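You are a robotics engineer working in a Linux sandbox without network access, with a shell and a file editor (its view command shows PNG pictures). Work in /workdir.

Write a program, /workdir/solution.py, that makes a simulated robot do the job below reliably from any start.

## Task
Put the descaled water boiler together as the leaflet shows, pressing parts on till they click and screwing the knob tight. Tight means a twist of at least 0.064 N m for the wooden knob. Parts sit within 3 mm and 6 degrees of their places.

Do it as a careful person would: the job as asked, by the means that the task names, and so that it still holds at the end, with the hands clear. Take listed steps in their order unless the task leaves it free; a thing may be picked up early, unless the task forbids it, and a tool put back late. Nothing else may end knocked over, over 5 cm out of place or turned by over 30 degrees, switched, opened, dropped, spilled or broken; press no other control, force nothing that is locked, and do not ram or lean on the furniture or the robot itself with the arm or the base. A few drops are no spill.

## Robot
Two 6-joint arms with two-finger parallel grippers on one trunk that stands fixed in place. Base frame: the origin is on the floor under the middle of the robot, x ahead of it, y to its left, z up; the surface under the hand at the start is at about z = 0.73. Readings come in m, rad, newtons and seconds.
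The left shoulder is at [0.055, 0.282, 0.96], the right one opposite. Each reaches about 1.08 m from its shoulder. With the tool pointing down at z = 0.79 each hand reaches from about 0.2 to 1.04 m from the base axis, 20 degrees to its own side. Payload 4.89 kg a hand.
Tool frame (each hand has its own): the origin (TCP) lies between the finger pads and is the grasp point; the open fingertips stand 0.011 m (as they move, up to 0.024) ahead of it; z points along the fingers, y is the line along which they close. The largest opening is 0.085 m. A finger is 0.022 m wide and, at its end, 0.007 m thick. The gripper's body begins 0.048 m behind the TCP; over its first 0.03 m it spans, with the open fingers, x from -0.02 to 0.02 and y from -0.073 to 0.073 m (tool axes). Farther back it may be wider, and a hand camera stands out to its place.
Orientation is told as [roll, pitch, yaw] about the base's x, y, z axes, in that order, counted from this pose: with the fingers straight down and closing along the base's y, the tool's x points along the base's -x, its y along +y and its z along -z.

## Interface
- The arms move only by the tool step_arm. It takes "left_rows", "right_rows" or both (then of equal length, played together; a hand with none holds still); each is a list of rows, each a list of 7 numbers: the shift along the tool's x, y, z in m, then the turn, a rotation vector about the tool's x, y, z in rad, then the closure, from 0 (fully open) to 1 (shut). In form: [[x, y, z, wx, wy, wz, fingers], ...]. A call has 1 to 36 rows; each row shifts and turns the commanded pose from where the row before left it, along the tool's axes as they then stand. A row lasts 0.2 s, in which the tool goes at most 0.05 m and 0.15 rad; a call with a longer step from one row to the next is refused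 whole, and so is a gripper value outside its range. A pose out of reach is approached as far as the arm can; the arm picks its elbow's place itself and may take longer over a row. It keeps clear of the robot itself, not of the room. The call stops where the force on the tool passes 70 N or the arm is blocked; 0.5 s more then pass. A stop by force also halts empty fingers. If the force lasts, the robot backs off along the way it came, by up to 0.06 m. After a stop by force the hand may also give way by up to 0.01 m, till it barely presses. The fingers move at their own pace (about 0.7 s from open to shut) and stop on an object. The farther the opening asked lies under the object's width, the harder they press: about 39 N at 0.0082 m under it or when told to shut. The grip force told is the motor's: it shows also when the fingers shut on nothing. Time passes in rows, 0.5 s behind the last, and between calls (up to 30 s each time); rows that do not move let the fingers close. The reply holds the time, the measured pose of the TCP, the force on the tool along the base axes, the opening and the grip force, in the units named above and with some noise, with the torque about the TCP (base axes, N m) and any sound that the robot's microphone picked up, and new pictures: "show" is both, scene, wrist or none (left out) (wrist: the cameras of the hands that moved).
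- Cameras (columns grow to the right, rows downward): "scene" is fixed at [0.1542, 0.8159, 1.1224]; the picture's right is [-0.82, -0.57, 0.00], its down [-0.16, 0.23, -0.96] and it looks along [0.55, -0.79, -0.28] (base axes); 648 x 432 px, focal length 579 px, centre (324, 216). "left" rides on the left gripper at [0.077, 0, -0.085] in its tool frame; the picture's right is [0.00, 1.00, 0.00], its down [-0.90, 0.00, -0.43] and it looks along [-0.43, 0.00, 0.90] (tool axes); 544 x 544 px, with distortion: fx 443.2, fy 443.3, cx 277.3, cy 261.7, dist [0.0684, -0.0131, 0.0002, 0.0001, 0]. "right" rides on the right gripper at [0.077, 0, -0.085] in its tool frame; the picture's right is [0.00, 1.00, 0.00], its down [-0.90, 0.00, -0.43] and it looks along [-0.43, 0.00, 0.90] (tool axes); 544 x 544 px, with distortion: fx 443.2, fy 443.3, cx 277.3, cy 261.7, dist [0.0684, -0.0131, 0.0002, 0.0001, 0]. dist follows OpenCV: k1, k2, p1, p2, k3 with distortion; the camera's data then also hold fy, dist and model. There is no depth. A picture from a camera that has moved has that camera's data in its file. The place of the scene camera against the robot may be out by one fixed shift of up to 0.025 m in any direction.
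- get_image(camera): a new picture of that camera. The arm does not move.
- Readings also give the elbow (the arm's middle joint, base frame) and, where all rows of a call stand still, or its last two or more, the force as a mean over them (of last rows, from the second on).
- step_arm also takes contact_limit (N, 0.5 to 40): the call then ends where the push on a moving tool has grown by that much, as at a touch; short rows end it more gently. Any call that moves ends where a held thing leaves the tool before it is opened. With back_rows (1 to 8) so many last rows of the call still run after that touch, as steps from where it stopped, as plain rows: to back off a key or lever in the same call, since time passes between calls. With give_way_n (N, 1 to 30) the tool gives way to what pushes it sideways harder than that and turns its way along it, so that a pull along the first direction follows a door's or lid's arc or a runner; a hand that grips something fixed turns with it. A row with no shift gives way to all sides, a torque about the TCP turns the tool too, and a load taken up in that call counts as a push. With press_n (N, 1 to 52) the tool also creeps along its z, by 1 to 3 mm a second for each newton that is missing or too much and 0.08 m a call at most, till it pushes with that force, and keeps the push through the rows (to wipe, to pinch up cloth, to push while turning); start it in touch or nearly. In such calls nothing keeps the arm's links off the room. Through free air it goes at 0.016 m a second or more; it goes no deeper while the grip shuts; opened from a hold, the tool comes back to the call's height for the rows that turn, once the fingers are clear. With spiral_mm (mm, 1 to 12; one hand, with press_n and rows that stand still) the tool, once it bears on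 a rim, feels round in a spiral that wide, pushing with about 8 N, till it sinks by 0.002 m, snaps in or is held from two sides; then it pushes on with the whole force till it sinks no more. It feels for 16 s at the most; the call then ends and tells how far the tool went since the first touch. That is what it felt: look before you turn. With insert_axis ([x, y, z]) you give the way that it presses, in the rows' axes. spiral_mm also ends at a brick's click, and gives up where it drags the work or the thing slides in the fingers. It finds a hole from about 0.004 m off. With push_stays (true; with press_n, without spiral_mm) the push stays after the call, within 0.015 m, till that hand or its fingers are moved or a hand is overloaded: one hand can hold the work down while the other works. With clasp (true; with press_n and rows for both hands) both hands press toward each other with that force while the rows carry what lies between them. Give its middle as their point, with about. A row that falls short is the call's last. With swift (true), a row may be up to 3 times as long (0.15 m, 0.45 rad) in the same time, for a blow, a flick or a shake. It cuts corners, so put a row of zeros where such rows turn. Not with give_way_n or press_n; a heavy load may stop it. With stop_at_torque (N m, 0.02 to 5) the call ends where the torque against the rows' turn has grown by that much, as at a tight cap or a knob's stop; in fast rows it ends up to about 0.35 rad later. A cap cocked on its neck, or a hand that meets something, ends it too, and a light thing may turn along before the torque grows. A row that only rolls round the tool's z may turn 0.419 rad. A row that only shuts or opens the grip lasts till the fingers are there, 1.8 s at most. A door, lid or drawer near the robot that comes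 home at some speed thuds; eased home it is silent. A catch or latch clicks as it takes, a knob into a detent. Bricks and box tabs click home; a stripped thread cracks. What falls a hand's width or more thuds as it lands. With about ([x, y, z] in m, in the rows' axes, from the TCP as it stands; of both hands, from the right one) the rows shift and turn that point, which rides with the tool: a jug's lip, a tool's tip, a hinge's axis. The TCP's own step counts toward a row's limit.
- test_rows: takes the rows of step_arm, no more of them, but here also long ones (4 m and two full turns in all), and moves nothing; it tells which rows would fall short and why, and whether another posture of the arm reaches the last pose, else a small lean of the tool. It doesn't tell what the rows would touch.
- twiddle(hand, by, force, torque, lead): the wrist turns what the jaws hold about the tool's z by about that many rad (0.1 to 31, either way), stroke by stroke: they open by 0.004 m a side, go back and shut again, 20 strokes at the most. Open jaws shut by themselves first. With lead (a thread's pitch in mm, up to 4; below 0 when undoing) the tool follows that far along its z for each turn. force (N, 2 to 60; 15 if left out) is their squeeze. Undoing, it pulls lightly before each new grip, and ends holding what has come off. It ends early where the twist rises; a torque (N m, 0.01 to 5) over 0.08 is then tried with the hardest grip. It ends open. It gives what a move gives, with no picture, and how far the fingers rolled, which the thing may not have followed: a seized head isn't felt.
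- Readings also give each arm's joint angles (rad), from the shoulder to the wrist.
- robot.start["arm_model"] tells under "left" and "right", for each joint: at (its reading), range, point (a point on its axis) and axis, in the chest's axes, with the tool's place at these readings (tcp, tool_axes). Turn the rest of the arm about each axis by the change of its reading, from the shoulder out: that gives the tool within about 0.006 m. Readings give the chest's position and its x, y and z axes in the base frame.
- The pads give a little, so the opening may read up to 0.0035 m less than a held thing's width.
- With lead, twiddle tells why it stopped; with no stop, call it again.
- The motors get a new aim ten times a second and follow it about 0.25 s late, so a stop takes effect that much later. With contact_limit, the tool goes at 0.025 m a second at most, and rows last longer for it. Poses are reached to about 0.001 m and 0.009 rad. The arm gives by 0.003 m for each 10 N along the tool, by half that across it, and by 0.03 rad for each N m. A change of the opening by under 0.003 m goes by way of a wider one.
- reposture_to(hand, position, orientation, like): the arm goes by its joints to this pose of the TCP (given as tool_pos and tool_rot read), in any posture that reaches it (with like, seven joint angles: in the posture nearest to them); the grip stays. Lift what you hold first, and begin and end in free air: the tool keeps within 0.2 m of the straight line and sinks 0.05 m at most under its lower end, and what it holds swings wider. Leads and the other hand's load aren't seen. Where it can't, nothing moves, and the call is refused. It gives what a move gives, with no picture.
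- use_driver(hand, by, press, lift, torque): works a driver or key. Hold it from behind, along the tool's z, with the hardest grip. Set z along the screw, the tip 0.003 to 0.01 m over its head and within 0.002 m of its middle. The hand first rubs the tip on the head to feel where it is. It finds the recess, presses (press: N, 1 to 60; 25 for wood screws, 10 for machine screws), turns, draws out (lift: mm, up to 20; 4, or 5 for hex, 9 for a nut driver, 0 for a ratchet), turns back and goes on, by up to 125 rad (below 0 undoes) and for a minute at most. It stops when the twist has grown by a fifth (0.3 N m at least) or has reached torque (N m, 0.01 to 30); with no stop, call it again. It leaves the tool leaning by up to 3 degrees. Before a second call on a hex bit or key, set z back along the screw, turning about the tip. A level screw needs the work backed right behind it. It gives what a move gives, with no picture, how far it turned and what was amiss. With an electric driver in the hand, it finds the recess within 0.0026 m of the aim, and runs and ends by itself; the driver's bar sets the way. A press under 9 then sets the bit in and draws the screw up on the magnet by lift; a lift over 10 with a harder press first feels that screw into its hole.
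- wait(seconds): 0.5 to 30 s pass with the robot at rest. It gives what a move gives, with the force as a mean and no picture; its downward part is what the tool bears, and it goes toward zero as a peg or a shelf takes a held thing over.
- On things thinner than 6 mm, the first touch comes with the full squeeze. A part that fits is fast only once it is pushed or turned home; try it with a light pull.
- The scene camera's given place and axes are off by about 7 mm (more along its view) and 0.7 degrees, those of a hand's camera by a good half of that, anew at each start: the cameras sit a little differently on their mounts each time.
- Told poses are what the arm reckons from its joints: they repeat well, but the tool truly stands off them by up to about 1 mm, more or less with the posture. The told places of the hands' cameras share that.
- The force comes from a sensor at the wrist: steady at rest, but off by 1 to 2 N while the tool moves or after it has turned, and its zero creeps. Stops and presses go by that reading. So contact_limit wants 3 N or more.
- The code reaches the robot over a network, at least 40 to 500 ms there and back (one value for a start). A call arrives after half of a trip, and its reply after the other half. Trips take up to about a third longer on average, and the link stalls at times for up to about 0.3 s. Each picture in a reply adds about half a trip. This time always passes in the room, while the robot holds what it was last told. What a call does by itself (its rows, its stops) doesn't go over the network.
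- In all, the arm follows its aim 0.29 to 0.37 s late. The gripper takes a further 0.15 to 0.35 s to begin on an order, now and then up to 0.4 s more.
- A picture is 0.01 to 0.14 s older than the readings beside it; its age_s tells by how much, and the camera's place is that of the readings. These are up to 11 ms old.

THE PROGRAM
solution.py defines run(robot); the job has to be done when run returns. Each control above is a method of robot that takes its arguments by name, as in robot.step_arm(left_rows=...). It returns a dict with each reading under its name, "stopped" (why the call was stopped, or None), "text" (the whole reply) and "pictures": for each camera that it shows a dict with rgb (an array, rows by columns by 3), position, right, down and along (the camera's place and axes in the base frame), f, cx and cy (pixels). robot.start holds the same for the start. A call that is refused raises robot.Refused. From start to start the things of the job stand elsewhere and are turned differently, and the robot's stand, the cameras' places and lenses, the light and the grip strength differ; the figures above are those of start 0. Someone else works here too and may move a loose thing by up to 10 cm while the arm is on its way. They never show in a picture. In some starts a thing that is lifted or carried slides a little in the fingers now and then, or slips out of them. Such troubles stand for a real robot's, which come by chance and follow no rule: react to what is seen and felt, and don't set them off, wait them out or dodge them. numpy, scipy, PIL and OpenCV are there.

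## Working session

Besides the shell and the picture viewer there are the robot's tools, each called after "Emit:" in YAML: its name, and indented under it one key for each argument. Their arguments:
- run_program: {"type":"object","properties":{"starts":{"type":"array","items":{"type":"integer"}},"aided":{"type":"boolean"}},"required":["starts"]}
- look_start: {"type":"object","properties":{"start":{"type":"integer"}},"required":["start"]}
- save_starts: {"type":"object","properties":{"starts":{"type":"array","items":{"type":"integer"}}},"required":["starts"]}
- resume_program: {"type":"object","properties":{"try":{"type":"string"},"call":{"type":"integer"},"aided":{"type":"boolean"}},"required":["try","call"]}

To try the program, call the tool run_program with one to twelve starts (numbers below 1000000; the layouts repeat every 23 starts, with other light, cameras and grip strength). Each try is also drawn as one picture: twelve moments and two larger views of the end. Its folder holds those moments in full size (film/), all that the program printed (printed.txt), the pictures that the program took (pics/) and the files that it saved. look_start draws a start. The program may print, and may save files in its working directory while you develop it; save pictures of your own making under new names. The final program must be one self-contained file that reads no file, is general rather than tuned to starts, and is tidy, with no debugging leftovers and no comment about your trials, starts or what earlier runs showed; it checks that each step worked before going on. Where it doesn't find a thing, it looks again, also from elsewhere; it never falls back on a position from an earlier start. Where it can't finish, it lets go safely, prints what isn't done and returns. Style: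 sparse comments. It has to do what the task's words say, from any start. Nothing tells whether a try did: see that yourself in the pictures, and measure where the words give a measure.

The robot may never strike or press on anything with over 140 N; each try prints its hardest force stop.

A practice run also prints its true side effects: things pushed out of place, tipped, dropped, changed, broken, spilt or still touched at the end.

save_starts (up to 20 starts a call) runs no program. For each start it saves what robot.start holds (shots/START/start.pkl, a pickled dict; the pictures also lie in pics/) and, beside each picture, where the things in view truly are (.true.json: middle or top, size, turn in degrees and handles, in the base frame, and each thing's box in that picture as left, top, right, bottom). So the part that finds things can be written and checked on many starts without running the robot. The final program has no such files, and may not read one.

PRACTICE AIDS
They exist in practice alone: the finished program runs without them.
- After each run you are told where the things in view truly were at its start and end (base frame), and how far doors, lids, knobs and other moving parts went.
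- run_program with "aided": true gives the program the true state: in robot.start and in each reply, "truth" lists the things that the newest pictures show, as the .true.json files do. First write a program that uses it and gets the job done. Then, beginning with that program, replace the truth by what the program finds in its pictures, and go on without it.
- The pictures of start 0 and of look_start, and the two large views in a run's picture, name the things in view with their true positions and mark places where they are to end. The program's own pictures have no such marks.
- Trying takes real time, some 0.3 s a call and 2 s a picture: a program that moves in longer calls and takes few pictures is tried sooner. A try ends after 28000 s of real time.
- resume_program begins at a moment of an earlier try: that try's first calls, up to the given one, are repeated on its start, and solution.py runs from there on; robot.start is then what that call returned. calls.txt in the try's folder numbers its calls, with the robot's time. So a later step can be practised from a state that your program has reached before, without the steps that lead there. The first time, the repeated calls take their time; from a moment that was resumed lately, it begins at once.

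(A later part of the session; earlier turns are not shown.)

```bash
cd /workdir && cat src/e_fit.py src/f_hand.py src/g_room.py
```

```text
# ---------------------------------------------------------------- fitting shapes to pictures

UNITS = np.repeat([MM, DEG], 3)
FLAT = (10, 10, 0.01, 0.01, 0.01, 10)
LEVEL = (5, 5, 2, 0.01, 0.01, 10)
LOOSE = (5, 5, 2, 4, 4, 10)
PROPPED = (5, 5, 4, 6, 6, 10)


def edge_terms(view, shape, T, reach, others=()):
    """World points on the shape's edges, pixels per metre across them, their offsets and how clear they are."""
    pts, uv, normals = view.edges_of(shape, T, others)
    world = apply(T, pts)
    rate = ((view.project(world + 0.1 * MM * np.eye(3)[:, None]) - uv) * normals).sum(-1).T / (0.1 * MM)
    return (world, rate, *view.find_edges(uv, normals, reach))


def leverage(world, rate, at):
    return np.hstack([rate @ at[:3, :3], np.cross(world - at[:3, 3], rate) @ at[:3, :3]]) * UNITS


def nudge(x):
    return pose(x[:3] * MM, rot(x[3:] * DEG))


def robust_step(J, offsets, clear, reach, spread, gone):
    prior, x = 1 / np.array(spread, float) ** 2, np.zeros(len(gone))
    for scale in (0.6, 0.4, 0.3):
        w = clear / (1 + ((offsets - J @ x) / (scale * reach)) ** 2)
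        x = np.linalg.solve(J.T @ (J * w[:, None]) + np.diag(prior), J.T @ (w * offsets) - prior * gone)
    return x


def refine(shape, T, views, spread, reaches=(5, 3, 2, 1.5), others=(), at=None):
    """The pose near T that fits the edges best; spread (mm, degrees) is how free it is along and about the axes of at."""
    at = pose(apply(T, shape.middle)) if at is None else at
    gone = np.zeros(6)
    for reach in reaches:
        world, rate, offsets, clear = map(np.concatenate, zip(*(edge_terms(v, shape, T, reach, others) for v in views)))
        x = robust_step(leverage(world, rate, at), offsets, clear / (1 + len(clear) / (80 * len(views))), reach, spread, gone)
        gone += x
        T = at @ nudge(x) @ inv(at) @ T
    return T


def calibrate(views, body=None, reaches=(8, 5, 3, 2, 1.5)):
    """Fits the camera's mount to the finger pads and, along with its pose, to the body."""
    mount, gone = views[0].mount, np.r_[np.zeros(6), views[0].mount.offset[:3, 3] / MM, rotvec(views[0].mount.offset) / DEG]
    for reach in reaches:
        terms = []
        for view in views:
            view.screens = []
            world, rate, offsets, clear = edge_terms(view, pad_shape(view.gap), view.tool, reach)
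            terms.append((np.hstack([np.zeros((len(world), 6)), -leverage(world, rate, view.T)]), offsets, clear))
            view.between_fingers(view.tool, view.gap)
            if body is not None:
                world, rate, offsets, clear = edge_terms(view, BODY, body, reach)
                terms.append((np.hstack([leverage(world, rate, body), -leverage(world, rate, view.T)]), offsets, clear))
        x = robust_step(*map(np.concatenate, zip(*terms)), reach, (10, 10, 0.2, 0.03, 0.03, 10, 2, 2, 2, 0.1, 0.1, 0.1), gone)
        gone += x
        mount.offset = mount.offset @ nudge(x[6:])
        body = None if body is None else body @ nudge(x[:6])
    return body


def support(shape, T, views, others=()):
    """The share of the shape's edges that the pictures show."""
    _, _, offsets, clear = map(np.concatenate, zip(*(edge_terms(v, shape, T, 2, others) for v in views)))
    return (clear * np.exp(-(offsets / 1.3) ** 2)).sum() / (len(clear) + 10)


def scan(shape, T, views, span, step, others=(), axes=(X, Y)):
    """The best shift of a placed shape along two axes within span, and its score."""
    line = np.arange(-round(span / step), round(span / step) + 1) * step
    shifts = box(line, line, [0])[:, :2] @ np.array(axes)
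    total, count = np.zeros(len(shifts)), 8
    for view in views:
        pts, _, normals = view.edges_of(shape, T, others)
        if len(pts):
            skip = len(pts) // 70 + 1
            world, normals = apply(T, pts[::skip]), normals[::skip]
            slack = int(np.clip(round(0.7 * step * view.focal[0] / norm(world[0] - view.eye)), 1, 8))
            uv = np.clip(np.rint(view.project(world + shifts[:, None])), 0, view.size - 1).astype(int)
            turn = np.rint(heading(normals.T) * 8 / np.pi).astype(int) % 8
            total += skip * view.ridges(slack)[turn, uv[..., 1], uv[..., 0]].sum(1) / 255
            count += skip * len(world)
    return total.max() / count, shifted(T, shifts[total.argmax()])


def best(scored, n=1):
    return [item for _, item in sorted(scored, key=lambda pair: -pair[0])[:n]]


def find_mount(views):
    """Finds where the camera sits from the finger pads, which all its pictures show alike."""
    view = views[0]
    still = View({**view.picture, "rgb": np.median([v.rgb for v in views], 0)}, Mount())
    still.told, pads, axes = view.told, pad_shape(view.gap), view.told[:3, :3].T
    tries = [scan(pads, shifted(view.tool, depth * MM * axes[2]), [still], 0.015, 0.5 * MM, axes=axes[:2])
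             for depth in range(-22, 23)]
    fits = [refine(pads, T, [still], (2, 2, 2, 0.3, 0.3, 0.3), at=view.told) for T in best(tries, 6)]
    T, = best([(support(pads, T, [still]), T) for T in fits])
    note('pads', round(support(pads, T, [still]), 2))  #DEV
    view.mount.offset = inv(view.told) @ view.tool @ inv(T) @ view.told
    calibrate(views, reaches=(3, 2, 1.5))


def resting(kind, down, yaw, xy, z):
    T = pose(R=rot(Z * yaw) @ rot(swing(down, -Z)))
    return shifted(T, [*(xy[:2] - apply(T, kind.shape.middle)[:2]), z - apply(T, kind.shape.corners)[:, 2].min()])


def identify(kind, xy, levels, views, span, others=()):
    """Tries every way the part can lie near xy; gives the best supported poses with their support."""
    fits = []
    for down in kind.rests:
        turns = 1 if kind.round and abs(down[2]) > 0.99 else 36 if kind is HANDLE else 18
        tries = [scan(kind.shape, resting(kind, down, 2 * np.pi * i / turns, xy, z), views, span, max(2 * MM, span / 9), others)
                 for i in range(turns) for z in levels]
        for T in best(tries, 4):
            T = refine(kind.shape, T, views, FLAT, (8, 5, 4), others)
            for spread, doubt in ((LEVEL, 0), (LOOSE, 0.06)):
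                fit = refine(kind.shape, T, views, spread, (6, 4, 3, 2, 1.5), others)
                fits.append((support(kind.shape, fit, views, others) - doubt, fit))
    return fits + propped(kind.shape, *best(fits), views, others)


def propped(shape, T, views, others):
    """Fits that lean a little from T, as across an edge."""
    fits = []
    for a in np.arange(6) * np.pi / 3:
        _, fit = scan(shape, turned(T, 9 * DEG * level(a), apply(T, shape.middle)), views, 4 * MM, MM, others)
        fit = refine(shape, fit, views, PROPPED, (8, 6, 4, 3, 2, 1.5), others)
        fits.append((support(shape, fit, views, others) - 0.1, fit))
    return fits


def held_pose(shape, T, at, view, others, angles=(0,)):
    """The pose of a part pinched at at, where it may have slid down from T or swung by about one of the angles."""
    fits = []
    for slide, angle in itertools.product((0, 2.5 * MM, 5 * MM, 8 * MM), angles):
        if len(angles) > 1:
            spread, doubt = (1, 1, 1, 0.3, 3, 0.3), 0.04 * (slide > 0) + 0.004 * abs(angle)
        else:
            spread, doubt = ((1, 0.3, 1, 0.2, 1.5, 0.3), 0.14 + 8 * slide) if slide else ((1, 0.3, 0.4, 0.2, 0.7, 0.3), 0)
        start = shifted(turned(T, angle * DEG * at[:3, 1], at[:3, 3]), -slide * Z)
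        fit = refine(shape, start, [view], spread, (6, 4, 3, 2, 1.5), others, at)
        fits.append((support(shape, fit, [view], others) - doubt, fit))
    return best(fits)[0]


def near_seat(kind, seat, views, others):
    """Fits of a part that has come down on its seat or beside it."""
    tries = [scan(kind.shape, shifted(seat, up * Z), views, 0.02, 1.5 * MM, others) for up in np.linspace(0, kind.entry, 7)]
    places = [refine(kind.shape, T, views, LOOSE, (6, 4, 3, 2, 1.5), others) for T in best(tries, 3)]
    fits = [(support(kind.shape, T, views, others), T) for T in places]
    if kind in (COVER, LENS):
        fits += identify(kind, seat[:3, 3], [seat[2, 3] + kind.entry], views, 0.03, others)
    return fits + propped(kind.shape, *best(fits), views, others)


# ---------------------------------------------------------------- finding things

def likeness(view, tint):
    """For each pixel, how well it matches a tint."""
    red, blue, leeway, lighter = tint
    rgb = cv2.blur(view.rgb, (3, 3))
    r, g, b = np.log(rgb.astype(np.float32) + 5).transpose(2, 0, 1)
    like = np.exp(-((r - g - red) ** 2 + (b - g - blue) ** 2) / leeway ** 2)
    if lighter > 0:
        like *= np.clip((b - np.log(cv2.medianBlur(rgb[..., 2], 151) + np.float32(5))) / 0.3, 0, 1)
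    if lighter < 0:
        like *= np.clip((np.percentile(g, 75) - g - 0.6) / 0.5, 0, 1)
    return like


def table_map(views, images, z, screens, step=3 * MM):
    """Points at height z and the mean of what the images show there (nan where unseen)."""
    pts = np.dstack(np.meshgrid(np.arange(0.25, 1.05, step), np.arange(-0.7, 0.7, step), z, indexing="ij"))
    total, count = np.zeros((2, *pts.shape[:2]))
    for view, image in zip(views, images):
        free = view.free.copy()
        for screen in screens:
            free[view.silhouette(*screen) > 0] = 0
        uv = view.project(pts)
        seen = view.shows(uv) & (sample(free, uv) > 0)
        total += sample(image, uv) * seen
        count += seen
    return pts, total / np.where(count > 0, count + 0.2, np.nan)


def peaks(pts, values, apart, count):
    top = (values == ndimage.maximum_filter(values, 2 * int(apart) + 1)) & (values > 0.015)
    return best(zip(values[top], pts[top]), count)


def outside(polygon, pts):
    """How far the points lie outside the convex hull of the polygon's corners, seen from above."""
    sides = ConvexHull(polygon[:, :2]).equations
    return (pts[..., :2] @ sides[:, :2].T + sides[:, 2]).max(-1)


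def find_table(views):
    pts, like = table_map(views, [likeness(v, (0.09, -0.33, 0.2, 0)) for v in views], TABLE, (), 6 * MM)
    patches, _ = ndimage.label(ndimage.binary_opening(like > 0.4, iterations=2))
    return pts[patches == np.bincount(patches[patches > 0]).argmax()]


def candidates(kind, views, z, screens, area, likely):
    """Spots of the part's colour and size within area, those near the likely region first."""
    pts, like = table_map(views, [likeness(v, kind.tint) for v in views], z, screens)
    like, cells = np.nan_to_num(like) * (outside(np.vstack([area, likely]), pts) < 0.04), kind.size / (3 * MM)
    blobs = ndimage.gaussian_filter(like, 0.35 * cells) - 1.3 * ndimage.gaussian_filter(like, 1.2 * cells)
    return peaks(pts, blobs * np.interp(outside(likely, pts), (0.03, 0.15), (1, 0.4)), cells, 8)


def colour_match(kind, T, views):
    shares = []
    for view in views:
        inside = view.silhouette(kind.shape, T) * view.free > 0
        shares.append(likeness(view, kind.tint)[inside].sum() / (inside.sum() + 1))
    return min(np.mean(shares) / 0.25, 1)


def seeing(views, point, screens, count=3):
    """The nearest views that show the point."""
    def shown(view):
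        return view.shows(view.project(point), 15) and not any(
            shape.hides(apply(inv(T), [point]), apply(inv(T), view.eye))[0] for shape, T in (*screens, *view.screens))
    return best([(-norm(v.eye - point), v) for v in views if shown(v)], count)


def find_boards(views, screens):
    bluish = [np.clip(2 * likeness(v, (-0.1, 0.02, 0.25, 0)), 0, 1) * 2 - 1 for v in views]
    pts, like = table_map(views, bluish, BOARD_TOP, screens, 5 * MM)
    like, grid = np.float32(np.nan_to_num(like)), box(*[np.arange(-44, 45) * 5] * 2, [0])
    yaws, scores = np.arange(-44, 45, 2) * DEG, []
    for yaw in yaws:
        outside = (abs(grid @ rot(Z * yaw))[:, :2] - (135, 145)).max(1).reshape(89, 89)
        kernel = -np.clip(outside / 4, -1, 1) * (abs(outside) < 20)
        scores.append(cv2.filter2D(like, -1, kernel / abs(kernel).sum()))
    spots = np.dstack([pts[..., :2], yaws[np.argmax(scores, 0)]])
    boards = []
    for x, y, yaw in peaks(spots, np.max(scores, 0), 50, 2):
        near = seeing(views, np.array([x, y, BOARD_TOP]), (), 4)
        T = refine(HANDLE_BOARD, pose((x, y, TABLE), rot(Z * yaw)), near, FLAT, (12, 8, 5, 3), screens)
        ways = [(shape, T @ pose(R=rot(Z * a))) for shape in (LID_BOARD, HANDLE_BOARD) for a in (0, np.pi)]
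        boards += best([(support(*way, near, screens), way) for way in ways])
    return boards


def place_body(shape, T, views):
    """Finds the body's turn about an axis near T's; gives its support and pose."""
    tries = [scan(shape, T @ pose(R=rot(Z * a * DEG)), views, 2 * MM, 2 * MM) for a in range(0, 360, 4)]
    fits = [refine(shape, T, views, FLAT) for T in best(tries, 3)]
    return max(((support(shape, T, views), T) for T in fits), key=lambda pair: pair[0])


def find_body(shape, views):
    """Looks all over the table for the boiler's round outline, then for its turn."""
    found = []
    for point in box(np.arange(0.44, 0.96, 0.08), np.arange(-0.28, 0.3, 0.08), [TABLE]):
        near = best([(-norm(v.project(point + 0.1 * Z) - v.size / 2), v) for v in views], 3)
        score, T = scan(ROUND, pose(point), near, 0.04, 4 * MM)
        found.append((score, (T, near)))
    fits = [place_body(shape, refine(ROUND, T, near, FLAT, (6, 4)), near) for T, near in best(found, 3)]
    return max(fits, key=lambda pair: pair[0])


# ---------------------------------------------------------------- arms

class Arm:
    """Closed-form kinematics in the elbow-up posture; the left arm is the right one mirrored."""

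    def __init__(self, start, side):
        model = start["arm_model"][side]
        joints = [0, 1, 3, 4, 5, 6]
        point, axis = np.array(model["point"])[joints], np.array(model["axis"])[joints]
        self.flip = np.array([1.0, -1.0 if side == "left" else 1.0, 1.0])
        self.base = point[0] + start["chest position"]
        self.upper, self.fore = (norm(np.cross(point[i + 1] - point[i], axis[1])) for i in (1, 2))
        self.aside = abs((point[4] - point[0]) @ axis[1])
        self.wrist = abs((point[5] - point[3]) @ axis[4])
        self.tool = abs((model["tcp"] - point[4]) @ axis[5])
        self.low, self.high = np.array(model["range"])[joints].T + [[0.12], [-0.12]]
        self.low[[2, 3, 4]] = 0.4, 0.0, 0.45
        self.high[[3, 4]] = 3.8, 2.7

    def joints(self, T):
        p, x, z = (T[..., :3, 3] - self.base) * self.flip, T[..., :3, 0] * self.flip, T[..., :3, 2] * self.flip
        w = p - self.tool * z
        q1 = np.arctan2(w[..., 1], w[..., 0]) - np.arcsin(np.minimum(self.aside / norm(w[..., :2]), 1))
        ahead = np.stack([np.cos(q1), np.sin(q1), 0 * q1], -1)
        side = np.cross(Z, ahead)
        link = unit(np.cross(z, side))
        w = w - self.wrist * link
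        r, h = (w * ahead).sum(-1), w[..., 2]
        q3 = np.arccos(np.clip((r * r + h * h - self.upper ** 2 - self.fore ** 2) / (2 * self.upper * self.fore), -1, 1))
        q2 = np.arctan2(r, h) - np.arctan2(self.fore * np.sin(q3), self.upper + self.fore * np.cos(q3))
        q4 = q2 + q3 + np.arctan2(link[..., 2], (link * ahead).sum(-1))
        q5 = np.arccos(np.clip((z * side).sum(-1), -1, 1))
        q6 = np.arctan2((np.cross(x, link) * z).sum(-1), -(link * x).sum(-1))
        return np.stack([q1, q2, q3, q4, q5, q6], -1)

    def reaches(self, T):
        q = self.joints(T)
        return ((q > self.low) & (q < self.high)).all(-1)

    def chain(self, q):
        """Elbow, forearm's end, the two wrist joints and the tool's pose."""
        ahead = level(q[0])
        side = np.cross(Z, ahead)
        pitch = q[3] - q[1] - q[2]
        link = ahead * np.cos(pitch) + Z * np.sin(pitch)
        z = side * np.cos(q[4]) + np.cross(side, link) * np.sin(q[4])
        x = rot(z * q[5]) @ -link
        steps = [self.upper * (ahead * np.sin(q[1]) + Z * np.cos(q[1])),
                 self.fore * (ahead * np.sin(q[1] + q[2]) + Z * np.cos(q[1] + q[2])),
                 self.aside * side, self.wrist * link, self.tool * z]
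        pts = self.base + np.cumsum(steps, 0) * self.flip
        x, z = x * self.flip, z * self.flip
        return pts[:4], pose(pts[4], np.column_stack([x, np.cross(z, x), z]))


class Load:
    """A part in a hand: its pose in the tool's frame, and where it was taken from."""

    def __init__(self, kind, held, width, origin):
        self.kind, self.held, self.width, self.origin = kind, held, width, origin


class Hand:
    def __init__(self, robot, side):
        self.robot, self.side = robot, side
        self.arm = Arm(robot.start, side)
        self.home = pose((0.4, 0.54 if side == "left" else -0.54, 1.08), DOWN)
        self.mount = Mount()
        self.sounds, self.load = "", None
        self.read(robot.start)
        self.aim, self.opening = self.T, WIDE
        self.camera = inv(self.T) @ View(robot.start["pictures"][side], self.mount).told

    def read(self, reply):
        R = Rotation.from_euler("xyz", reply[self.side + "_tool_rot"]).as_matrix() @ DOWN
        self.T = pose(reply[self.side + "_tool_pos"], R)
        self.force = np.array(reply[self.side + "_wrist_force"])
        self.torque = np.array(reply[self.side + "_ft_torque"])
        self.gap = reply[self.side + "_finger_gap"]
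        self.stopped = reply["stopped"] or ""
        self.sounds += str(reply.get("heard") or "")
        self.reply = reply  #DEV

    def rows(self, targets, step=0.048, turn=0.145):
        closure = np.clip(1 - self.opening / WIDE, 0, 1)
        rows, T = [], self.aim
        for target in targets:
            d, w = target[:3, 3] - T[:3, 3], rotvec(inv(T) @ target)
            n = int(np.ceil(max(norm(d) / step, norm(w) / turn, 1)))
            rows += [[*(d @ T[:3, :3] @ rot(w * i / n) / n), *(w / n), closure] for i in range(n)]
            T = target
        return np.array(rows).tolist()

    def arrive(self, target):
        """Keeps track of the commanded pose, round which the measured one scatters."""
        if self.stopped:
            way = unit(target[:3, 3] - self.aim[:3, 3])
            target = shifted(target, way * (way @ (self.T - target)[:3, 3]))
        off, twist = (self.T - target)[:3, 3], rotvec(inv(target) @ self.T)
        share = 0.4 if norm(off) < 2 * MM and norm(twist) < 0.015 else 1
        self.aim = shifted(target, share * off) @ pose(R=rot(share * twist))

    def move(self, *targets, step=0.048, turn=0.145, **options):
        """Gives why the move was stopped, if it was."""
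        rows = self.rows(targets, step, turn)
        for i in range(0, len(rows), 36):
            self.read(self.robot.step_arm(**{self.side + "_rows": rows[i:i + 36]}, **options))
            if self.stopped:
                break
        log_move(self, targets[-1], rows, options)  #DEV
        self.arrive(targets[-1])
        if "press_n" in options:
            self.aim = self.T if self.stopped else shifted(self.T, -0.4 * MM * options["press_n"] * Z)
        if self.load and ("left the tool" in self.stopped or self.gap < 0.3 * self.load.width):
            name, self.load = self.load.kind.name, None
            raise Trouble(f"the {name} slipped out of the fingers")
        return self.stopped

    def fingers(self, opening):
        self.opening = min(opening, WIDE)
        self.move(self.aim)

    def bulk(self):
        gaps = sorted((round(self.gap, 3), round(self.opening or self.gap, 3)))
        load = [apply(self.load.held, self.load.kind.shape.corners)] if self.load else []
        return np.vstack([*gripper_points(*gaps), *load])

    def carried(self):
        return [(self.load.kind.shape, self.T @ self.load.held)] if self.load else []

    def look(self, picture=None):
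        view = View(picture or self.robot.get_image(camera=self.side)["pictures"][self.side], self.mount)
        view.tool, view.gap, view.told = self.T, self.gap, self.T @ self.camera
        view.between_fingers(self.T, self.gap)
        view.screens += self.carried()
        return view


# ---------------------------------------------------------------- free room

@functools.lru_cache
def gripper_points(width, opening):
    """The fingertips as they close from opening to width, and the rest of the gripper, in the tool's frame."""
    inner, outer, tip = width / MM / 2, opening / MM / 2, finger_tip(width) / MM
    outline = [(s * x, tip - back) for s in (-1, 1) for x, back in ((7, 0), (9.9, 1.1), (11, 4), (11, 38))]
    tips = [np.array([(x, s * y, z) for x, z in outline for y in (inner, outer + 6.8)]) for s in (-1, 1)]
    fingers = finger_blocks(opening)
    return skin(tips + fingers[1::3], 3), skin(palm_blocks() + fingers[2::3], 11)


def arm_points(arm, T):
    """The undersides of the forearm and the wrist."""
    joints = arm.chain(arm.joints(T))[0]
    centres = np.vstack([joints[1:]] + [dotted(a, b, 0.05)[0] for a, b in zip(joints, joints[1:])])
    under = np.vstack([ring(0, r, z, 0.03)[0] for r, z in ((0.025, -0.06), (0.06, -0.03))])
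    return (centres[:, None] + under).reshape(-1, 3)


def arm_balls(arm, T):
    """Centres and radii of balls that cover the arm and its gripper."""
    joints = np.vstack([arm.base, arm.chain(arm.joints(T))[0], apply(T, -0.15 * Z)])
    links = np.vstack([joints] + [dotted(a, b, 0.05)[0] for a, b in zip(joints, joints[1:])])
    hand = apply(T, [(0, 0, -0.1), (0.07, 0, -0.1), (-0.02, 0, -0.1), *box([0], (-0.035, 0.035), (-0.07, -0.01))])
    return np.vstack([links, hand]), np.repeat([0.062, 0.042], [len(links), len(hand)])


def clearance(a, b):
    return (norm(a[0][:, None] - b[0]) - a[1][:, None] - b[1]).min()


class Ground:
    """How high things stand on the table, on a grid of 1 mm. Unmodelled things stand beyond x = far."""

    CORNER = np.array([0.0, -0.95])

    def __init__(self, things, far):
        self.far = far
        heights = np.zeros((1400, 1900), np.uint8)
        pieces = [apply(T, piece) for shape, T in things for piece in shape.pieces]
        for piece in sorted(pieces, key=lambda p: p[:, 2].max()):
            top = int(np.clip(np.ceil((piece[:, 2].max() - TABLE) / MM - 0.3), 0, 255))
            cv2.fillConvexPoly(heights, cv2.convexHull(np.int32((piece[:, :2] - self.CORNER)[:, ::-1] / MM + 0.5)), top)
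        self.near, self.wide = (cv2.dilate(heights, cv2.getStructuringElement(cv2.MORPH_ELLIPSE, (n, n))) for n in (5, 17))

    def height(self, pts, grid):
        cells = np.clip(np.rint((pts[..., :2] - self.CORNER) / MM).astype(int), 0, np.array(grid.shape) - 1)
        return TABLE + grid[cells[..., 0], cells[..., 1]] * MM

    def room(self, pts, grid=None):
        return (pts[..., 2] - self.height(pts, self.wide if grid is None else grid)).min(-1)

    def intrusion(self, pts):
        """How deep the points dip into the space where the unmodelled things may be."""
        beyond = pts[pts[:, 0] > self.far]
        return (TABLE + np.minimum(1.7 * (beyond[:, 0] - self.far), 0.28) - beyond[:, 2]).max(initial=0)

    def open_spots(self, area):
        """The roomiest flat spot in each third of the area."""
        pts = box(*(np.arange(area[:, i].min(), area[:, i].max(), 5 * MM) for i in (0, 1)), [0])
        pts[:, 2] = self.height(pts, self.near)
        flat = cv2.distanceTransform(np.uint8(self.wide == self.near), cv2.DIST_L2, 5)
        free = cv2.distanceTransform(np.uint8(self.near < 10), cv2.DIST_L2, 5)
        low = cv2.distanceTransform(np.uint8(self.near < 50), cv2.DIST_L2, 5)
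        room = self.height(pts, np.minimum(np.minimum(2.5 * flat, free), 0.7 * low)) - TABLE
        room = np.minimum(np.minimum(room, -2 * outside(area, pts)), 0.08) - 0.1 * pts[:, 0]
        third = np.digitize(pts[:, 1], np.percentile(pts[:, 1], (33, 67)))
        return [pts[np.where(third == i, room, -1).argmax()] for i in range(3)]

    def path(self, arm, start, goal, pts, margin=0.02):
        """Poses along the joints' straight way, raised over whatever is in between."""
        a, b = arm.joints(start), arm.joints(goal)
        rough = [arm.chain(q)[1] for q in np.linspace(a, b, 9)]
        steps = [inv(p) @ q for p, q in zip(rough, rough[1:])]
        n = 8 * max(max(norm(s[:3, 3]) / 0.042, norm(rotvec(s)) / 0.14) for s in steps)
        poses = [arm.chain(q)[1] for q in np.linspace(a, b, int(n) + 2)]
        clouds = [np.vstack([apply(T, pts), arm_points(arm, T)]) for T in poses]
        depth = np.array([self.intrusion(c) for c in clouds])
        lifts = np.maximum([margin - self.room(c) for c in clouds], depth - np.linspace(depth[0], depth[-1], len(depth)))
        if norm((goal - start)[:2, 3]) > 0.1:
            lifts = np.maximum(lifts, [TABLE + 0.155 - c[:, 2].min() for c in clouds])
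        z = np.array([T[2, 3] for T in poses]) + ndimage.maximum_filter1d(np.maximum(lifts, 0), 3)
        z = np.minimum(np.maximum.accumulate(z), np.maximum.accumulate(z[::-1])[::-1])
        return [shifted(T, (h - T[2, 3]) * Z) for T, h in zip(poses, z)] + [goal]
```

```bash
cd /workdir && cat src/h_grip.py src/i_bench.py
```

```text
# ---------------------------------------------------------------- choosing grips

PLAY = 9 * MM


@functools.cache
def holds(side, tilt, flip):
    """Tool poses in the part's frame, those whose pads bear best first, each with its cost."""
    R = rot(Y * tilt * DEG) @ DOWN @ rot(Z * np.pi * flip)
    tips = box(np.arange(-20, 21), [0], np.arange(-8, 20, 0.5)) * MM
    q = side.patch @ R - tips[:, None]
    inside = np.minimum(11 * MM - abs(q[..., 0]), 13 * MM - abs(q[..., 2] + 13 * MM))
    bearing = np.clip(inside / (2 * MM) + 0.25, 0, 1).mean(1)
    costs = side.cost + 2.5 * (1 - bearing) + 20 * abs(tips[:, 0]) + 10 * tips[:, 2]
    order = [i for i in np.argsort(costs) if bearing[i] > 0.25]
    return side.T[:3, :3] @ R, apply(side.T, (tips[order] - finger_tip(side.width) * Z) @ R.T), costs[order]


class Grip:
    def __init__(self, cost, part, hold, width):
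        self.cost, self.part, self.hold, self.width = cost, part, hold, width
        self.tool = part @ hold
        self.tips, self.rest = gripper_points(width, width + PLAY)

    def clear_of(self, ground, tool):
        return ground.room(apply(tool, self.tips), ground.near) > 0.8 * MM and ground.room(apply(tool, self.rest)) > 4 * MM


def depth_along(kind, down):
    return (kind.shape.corners @ down).max()


def grips(kind, T, ground, down, depth, lean):
    """Ways to take the part and set it down with its side down lowest, the gripper reaching depth that way at most."""
    found = []
    spins = kind.spins[:12] if kind.round and abs(down[2]) > 0.99 else kind.spins
    if kind.round and abs(T[2, 2]) < 0.9:
        T = T @ pose(R=rot(Z * heading(T[2, :2])))
    for spin, side, tilt, flip in itertools.product(spins, kind.sides, range(-180, 180, 15), (0, 1)):
        part = T @ spin
        R, places, costs = holds(side, tilt, flip)
        now, then = -part[2, :3] @ R, down @ R
        if now[2] < np.cos(63 * DEG) or then[2] < np.cos(lean + DEG) or max(abs(now[1]), abs(then[1])) > 0.45:
            continue
        pts = np.vstack(gripper_points(side.width, side.width + PLAY))
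        allowed = np.ones(len(places), bool)
        for d, limit in ((-part[2, :3], depth_along(kind, -part[2, :3]) - MM), (down, depth)):
            allowed &= places @ d + (pts @ (d @ R)).max() < limit
        awkward = 0.6 * (np.arccos(min(now[2], 1)) ** 3 + np.arccos(min(then[2], 1)) ** 3) + 4 * (now[1] ** 2 + then[1] ** 2)
        apart = pts[(abs(pts[:, 1]) > side.width / 2 + 2 * MM) | (pts[:, 2] < -0.03)]
        apart = np.vstack([apart - now * up for up in np.arange(0, 0.031, 0.003)])
        allowed = np.flatnonzero(allowed)
        for i in (*allowed[:120:4], *allowed[120::17]):
            grip = Grip(costs[i] + awkward, part, pose(places[i], R), side.width)
            if grip.clear_of(ground, grip.tool) and not kind.shape.meets(apply(grip.hold, apart)):
                grip.cost += 0.4 * (ground.room(apply(grip.tool, grip.tips)) < 0)
                found.append(grip)
                break
    return sorted(found, key=lambda g: g.cost)


def strain(arm, tool, ground):
    """How unhandy this tool pose is for the arm; infinite where it cannot be had."""
    if not arm.reaches(np.array([tool, shifted(tool, max(TABLE + 0.24 - tool[2, 3], 0.05) * Z)])).all():
        return np.inf
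    q, links = arm.joints(tool), arm_points(arm, tool)
    if ground.room(links) < 0.01:
        return np.inf
    cloud = np.vstack([links, apply(tool, gripper_points(0.02, 0.03)[1])])
    return (12 * ground.intrusion(cloud) + 0.01 * q[5] ** 4 + 0.3 * (q[4] - np.pi / 2) ** 2 + 0.6 * max(1.5 - q[2], 0) ** 2
            + 0.5 * max(-tool[2, 0], 0))


def stop_short(kind, tool, width):
    """How far above its seat the part has to stay for the opening gripper, given in the body's frame, to keep clear."""
    pts = apply(tool, np.vstack(gripper_points(width, width + PLAY)))
    tops = 0.141 * (norm(pts[:, :2]) < 0.06 if kind is HANDLE else norm(pts[:, :2]) > 0.047)
    if kind is LENS:
        tops[outside(apply(COVER.seat, COVER.shape.corners), pts) < 4 * MM] = 0.152
    return max((tops - pts[:, 2]).max(), -0.01)


class Plan:
    """Which hand takes a part how, and where to: its seat, or a handier place on the table."""

    def __init__(self, cost=np.inf, hand=None, grip=None, goal=None, direct=True):
        self.cost, self.hand, self.grip, self.goal, self.direct = cost, hand, grip, goal, direct


def takes(hands, options, ground):
    found = [(grip.cost + strain(hand.arm, grip.tool, ground), hand, grip) for grip in options[:60] for hand in hands]
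    return sorted((take for take in found if take[0] < np.inf), key=lambda take: take[0])


def direct_plan(kind, T, hands, ground, body):
    plan = Plan()
    for cost, hand, grip in takes(hands, grips(kind, T, ground, -Z, -kind.floor, kind.lean), ground):
        for spin in kind.spins[::2 if kind.round else 1] if cost < plan.cost else ():
            tool = kind.seat @ spin @ grip.hold
            blind = BODY.hides(apply(kind.seat, [1.2 * kind.entry * Z]), (tool @ hand.camera)[:3, 3] + kind.entry * Z)[0]
            total = cost + strain(hand.arm, body @ tool, ground) + 0.3 * (blind and kind is not HANDLE)
            if total < plan.cost and stop_short(kind, tool, grip.width) < kind.slack:
                plan = Plan(total, hand, grip, kind.seat @ spin)
    return plan


def lifts_onto(kind, T, hands, ground, down):
    return takes(hands, grips(kind, T, ground, down, depth_along(kind, down) + kind.drop, 60 * DEG), ground)[:30]


def work_left(kind, T, hands, ground, body):
    """About what it will cost to get a part that lies at T into its place."""
    cost = min(direct_plan(kind, T, hands, ground, body).cost, 14)
    for extra, down in zip((3, 6), kind.rests):
        if cost > extra and -T[2, :3] @ down < 0.9 and kind is not HANDLE:
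            cost = min([cost] + [extra + take[0] for take in lifts_onto(kind, T, hands, ground, down)])
        if -T[2, :3] @ down > 0.9:
            break
    return cost


def detour_plan(kind, T, hands, ground, body, spots):
    """The best way to lay the part down elsewhere: on a handier side, or as it lies but turned."""
    plan, now = Plan(), np.argmin(kind.rests @ T[2, :3])
    for down in kind.rests[sorted({0, min(1, len(kind.rests) - 1), now})]:
        options = lifts_onto(kind, T, hands, ground, down)
        upright = kind.round and abs(down[2]) > 0.99
        for spot in spots:
            onward = None
            for yaw in np.arange(12) * np.pi / 6:
                there = resting(kind, down, yaw, spot, spot[2])
                puts = [(cost + strain(hand.arm, there @ grip.hold, ground), hand, grip) for cost, hand, grip in options
                        if cost + 1 < plan.cost and grip.clear_of(ground, shifted(there @ grip.hold, (kind.drop + MM) * Z))]
                cost, hand, grip = min(puts, key=lambda put: put[0], default=(np.inf, None, None))
                if cost + 1 < plan.cost:
                    if onward is None or not upright:
                        onward = work_left(kind, there, hands, ground, body)
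                    if cost + onward + 1 < plan.cost:
                        plan = Plan(cost + onward + 1, hand, grip, there, False)
    return plan


# ---------------------------------------------------------------- what is where

class Bench:
    def __init__(self, robot):
        self.robot = robot
        self.hands = [Hand(robot, side) for side in ("left", "right")]
        self.body = self.table = self.area = self.standing = None
        self.boards, self.views, self.fitted, self.snags = [], [], [], []
        self.loose = {}
        self.far = 0.7

    def whole(self, shape=BODY):
        return Group([(shape, pose())] + [(kind.shape, kind.seat) for kind in self.fitted])

    def boiler(self, shape=BODY):
        return [] if self.body is None else [(self.whole(shape), self.body)]

    def parts(self, without=None):
        standing = [(kind.shape, shifted(self.body @ kind.seat, kind.entry * Z)) for kind in KINDS if kind is self.standing]
        return [(kind.shape, T) for kind, T in self.loose.items() if kind is not without] + standing

    def aboard(self, kind):
        """Whether a loose part lies on the boiler, at or near its place."""
        off = apply(self.loose[kind], kind.shape.middle) - apply(self.body @ kind.seat, kind.shape.middle)
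        return norm(off[:2]) < 0.06 and off[2] > -0.02

    def ground(self, without=None):
        return Ground(self.boards + self.boiler(BULK) + self.parts(without) + self.snags, self.far)

    def level_at(self, point):
        on_board = any(outside(apply(T, shape.corners), point) < 0 for shape, T in self.boards)
        return BOARD_TOP if on_board else TABLE

    def levels_near(self, point):
        return {self.level_at(point + 0.012 * level(a)) for a in np.arange(8) * np.pi / 4}

    def handiest(self, point):
        return min(self.hands, key=lambda hand: norm(hand.arm.base - point))

    def other(self, hand):
        return self.hands[hand is self.hands[0]]

    def go(self, hand, goal, alone=True):
        if alone:
            self.park(self.other(hand))
        if hand.move(*self.ground().path(hand.arm, hand.aim, goal, hand.bulk())):
            raise Trouble(f"the {hand.side} hand was stopped on its way")
        if norm((hand.T - goal)[:3, 3]) > 2 * MM:
            hand.move(goal, contact_limit=6)

    def park(self, *hands):
        for hand in sorted(hands, key=lambda hand: -hand.T[2, 3]):
            if norm((hand.T - hand.home)[:3, 3]) > 0.03:
                self.go(hand, hand.home, alone=False)

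    def survey(self, shift=0.0):
        """Pictures of the whole table, both hands sweeping side by side."""
        self.views = []
        for (x, way), y in itertools.product(((0.72, 1), (0.56, -1), (0.4, 1)), (-0.21, 0, 0.21)):
            goals = [pose((x + shift, way * y + side, 1.08), DOWN) for side in (0.22, -0.22)]
            rows = {}
            for hand, goal in zip(self.hands, goals):
                hand.opening = 0 if hand.load else WIDE
                rows[hand.side + "_rows"] = hand.rows([goal])
            n = max(map(len, rows.values()))
            reply = self.robot.step_arm(**{name: r + [[0.0] * 6 + r[0][6:]] * (n - len(r)) for name, r in rows.items()})
            for hand, goal in zip(self.hands, goals):
                hand.read(reply)
                hand.arrive(goal)
                self.views.append(hand.look())

    def take_stock(self):
        """Finds the boiler, the boards and the loose parts in the survey's pictures."""
        score, T = find_body(self.whole(), self.views)
        if score < 0.3:
            raise Trouble("the body is not to be seen")
        self.body = T
        self.boards = find_boards(self.views, self.boiler(BULK))
        note('boards', [show(T) for _, T in self.boards], 'body', round(score, 2), show(self.body))  #DEV
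        if self.area is None:
            self.area = np.vstack([apply(T, shape.corners) for shape, T in self.boards])
            self.far = np.mean([T[0, 3] for _, T in self.boards]) + 0.13
        self.loose = {}
        taken = [*self.fitted, self.standing] + [hand.load.kind for hand in self.hands if hand.load]
        for kind in (FILTER, TUBE, LID, HANDLE, KNOB, LENS, COVER):
            if kind not in taken:
                self.spot(kind, self.views)

    def first_look(self):
        self.survey()
        for i in (0, 1):
            find_mount(self.views[i::2])
        self.table = find_table(self.views)
        self.take_stock()
        for hand in self.hands[::-1]:
            self.body = calibrate(self.see_body(hand, 3), self.body)

    def look_round(self, shift=0.0):
        self.park(*self.hands)
        self.survey(shift)
        self.take_stock()

    def spot(self, kind, views, shun=()):
        """Looks for the part in the pictures and notes where it lies."""
        self.loose.pop(kind, None)
        screens = self.boiler(BULK) + self.parts()
        spots = candidates(kind, views, TABLE + 0.02, screens, self.table, self.area)
        if kind is TUBE:
            spots = [apply(T, PEG + 0.05 * Z) for shape, T in self.boards if shape is LID_BOARD] + spots
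        top = 0.33
        for point in spots:
            near = seeing(views, point, self.boiler(BULK))
            if top > 0.55 or not near or any(norm((point - p)[:2]) < 0.02 for p in shun):
                continue
            span = 0.3 * np.ptp(kind.shape.corners, axis=0).max() + 0.008
            fits = identify(kind, point, [self.level_at(point)], near, span, self.boiler(BULK))
            score, T = max(fits, key=lambda fit: fit[0])
            score *= colour_match(kind, T, near) * (1 if len(near) > 1 else 0.85)
            note('spot', kind.name, point, round(score, 2), len(near))  #DEV
            if score > top:
                top, self.loose[kind] = score, T

    def close_views(self, hand, point, rise, count):
        """Pictures of a point from several sides."""
        ground, pts = self.ground(), np.vstack(gripper_points(WIDE, WIDE))
        ahead, options, views = unit((point - hand.arm.base) * (1, 1, 0)), [], []
        roll, around = hand.arm.joints(hand.T)[5], apply(inv(self.body), point + ring(0, 0.015, 0, 1)[0])
        for lean, turn in itertools.product((0, 0.3, 0.6), np.arange(16) * np.pi / 8):
            R = rot(np.cross(ahead, Z) * lean) @ rot(Z * turn) @ DOWN
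            T = pose(point - rise * R[:, 2], R)
            lift = max(0.03 - ground.room(apply(T, pts)), ground.intrusion(apply(T, pts)), 0)
            T = shifted(T, lift * Z)
            if hand.arm.reaches(np.array([T, shifted(T, 0.06 * Z)])).all():
                eye = (T @ hand.camera)[:3, 3]
                hidden = point[2] < TABLE + 0.1 and self.whole().hides(around, apply(inv(self.body), eye)).mean() > 0.3
                options.append((3 * lean + 8 * lift + 3 * hidden + 0.15 * abs(hand.arm.joints(T)[5] - roll), T, eye))
        if not options:
            raise Trouble(f"the {hand.side} hand cannot get a view")
        hand.opening = WIDE
        for _ in range(count):
            _, T, _ = min(options, key=lambda o: o[0] + 25 * sum(max(0.115 - norm(o[2] - v.eye), 0) for v in views))
            self.go(hand, T)
            views.append(hand.look())
        return views

    def onlooker(self, hand):
        """Brings the other hand to where its camera shows the top and the bottom of the part in this one."""
        other, ground, pts = self.other(hand), self.ground(), np.vstack(gripper_points(WIDE, WIDE))
        (shape, T), = hand.carried()
        point = (apply(T, shape.middle) + apply(self.body, BODY.middle)) / 2
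        busy, options = arm_balls(hand.arm, hand.T), []
        leans = [0 * Z] + [lean * level(a) for lean in (0.3, 0.6) for a in np.arange(8) * np.pi / 4]
        for lean, turn, distance in itertools.product(leans, np.arange(12) * np.pi / 6, (0.29, 0.35, 0.42)):
            R = rot(lean) @ rot(Z * turn) @ DOWN
            ray = R @ other.camera[:3, :3] @ unit((0, -0.15, 1))
            tool = pose(point - distance * ray - R @ other.camera[:3, 3], R)
            if ground.room(apply(tool, pts)) > 0.03 and tool[2, 3] > TABLE + 0.18 and other.arm.reaches(tool):
                spare = clearance(arm_balls(other.arm, tool), busy)
                cost = strain(other.arm, tool, ground) + 8 * distance + 3 * (ray @ T[:3, 1]) ** 2 + 30 * max(0.07 - spare, 0)
                if spare > 0.04 and cost < np.inf:
                    options.append((-cost, (cost, tool)))
        screens = Group([(Shape(plain=finger_blocks(hand.gap) + palm_blocks()), hand.T), (BULK, self.body)])
        ranked = []
        for cost, tool in best(options, 60):
            eye = (tool @ other.camera)[:3, 3]
            edges = shape.outline(apply(inv(T), eye))[0]
            heights = edges[~screens.hides(apply(T, edges), eye), 2] - shape.middle[2]
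            ranked.append((-cost - sum(60 / (15 + (s * heights > 0.03).sum()) for s in (-1, 1)), tool))
        other.opening = WIDE
        for tool in best(ranked, 20):
            if all(clearance(arm_balls(other.arm, via), busy) > 0.02 for via in ground.path(other.arm, other.aim, tool, pts)):
                self.go(other, tool, alone=False)
                return other
        return hand

    def track_body(self, views, enough=0.42):
        """Updates the boiler's pose if it is still about where it was."""
        whole = self.whole()

        def fit(T):
            T = refine(whole, T, views, (2, 2, 0.01, 0.01, 0.01, 1.5), (8, 5, 3, 2, 1.5))
            return support(whole, T, views), T

        score, T = fit(self.body)
        if score < 0.5:
            tries = [scan(whole, self.body @ pose(R=rot(Z * a * DEG)), views, 0.014, MM) for a in range(-24, 25, 3)]
            score, T = max([(score, T), *map(fit, best(tries, 2))], key=lambda pair: pair[0])
        note('body', views[0].name, round(score, 2), ((T - self.body)[:2, 3] / MM).round(1), round(rotvec(inv(self.body) @ T)[2] / DEG, 1))  #DEV
        keep(views, BODY, T)  #DEV
        if score > enough:
            self.body = T
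        return score > enough

    def see_body(self, hand, count=2):
        for shift in (0.0, -0.05, None):
            views = self.close_views(hand, self.body[:3, 3] + 0.14 * Z, 0.11, count)
            if self.track_body(views):
                return views
            if shift is not None:
                self.look_round(shift)
        raise Trouble("the body is not to be seen")

    def inspect(self, kind, enough):
        """Measures from close by how the part lies; gives how well it shows, or 0 if it is not there."""
        point, aboard = apply(self.loose[kind], kind.shape.middle), self.aboard(kind)
        views = self.close_views(self.handiest(point), point, 0.05 + 0.6 * np.ptp(kind.shape.corners, axis=0).max(), 2)
        if aboard:
            for view in views:
                view.screens.append((kind.shape, self.loose[kind]))
            self.track_body(views, 0.35)
            fits = near_seat(kind, self.body @ kind.seat, views, self.boiler())
        else:
            fits = identify(kind, point, self.levels_near(point), views, 0.008, self.boiler())
        score, T = max(fits, key=lambda fit: fit[0])
        note('close', kind.name, views[0].name, sorted({(round(a, 2), round(U[2, 2], 1)) for a, U in fits})[::-1][:2], round(colour_match(kind, T, views), 2), show(T), against_truth(kind, T))  #DEV
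        keep(views, kind.shape, T)  #DEV
        if score * colour_match(kind, T, views) > enough:
            self.loose[kind] = T
            return score
        self.spot(kind, views)
        return 0

    def see_part(self, kind):
        """Finds the part; if it is not where it was, looks over the whole table again, and on the boiler."""
        for shift, enough in ((None, 0.48), (0.0, 0.46), (-0.05, 0.42), (0.04, 0.38)):
            if shift is not None:
                self.look_round(shift)
            shun = []
            while kind in self.loose and len(shun) < 3:
                shun.append(apply(self.loose[kind], kind.shape.middle))
                if score := self.inspect(kind, enough):
                    return score
                if kind not in self.loose and shift is not None:
                    self.spot(kind, self.views, shun)
            if shift is not None:
                self.loose[kind] = self.body @ kind.seat
                if score := self.inspect(kind, enough) or kind in self.loose and self.inspect(kind, enough):
                    return score
        raise Lost(f"the {kind.name} is not to be found")
```

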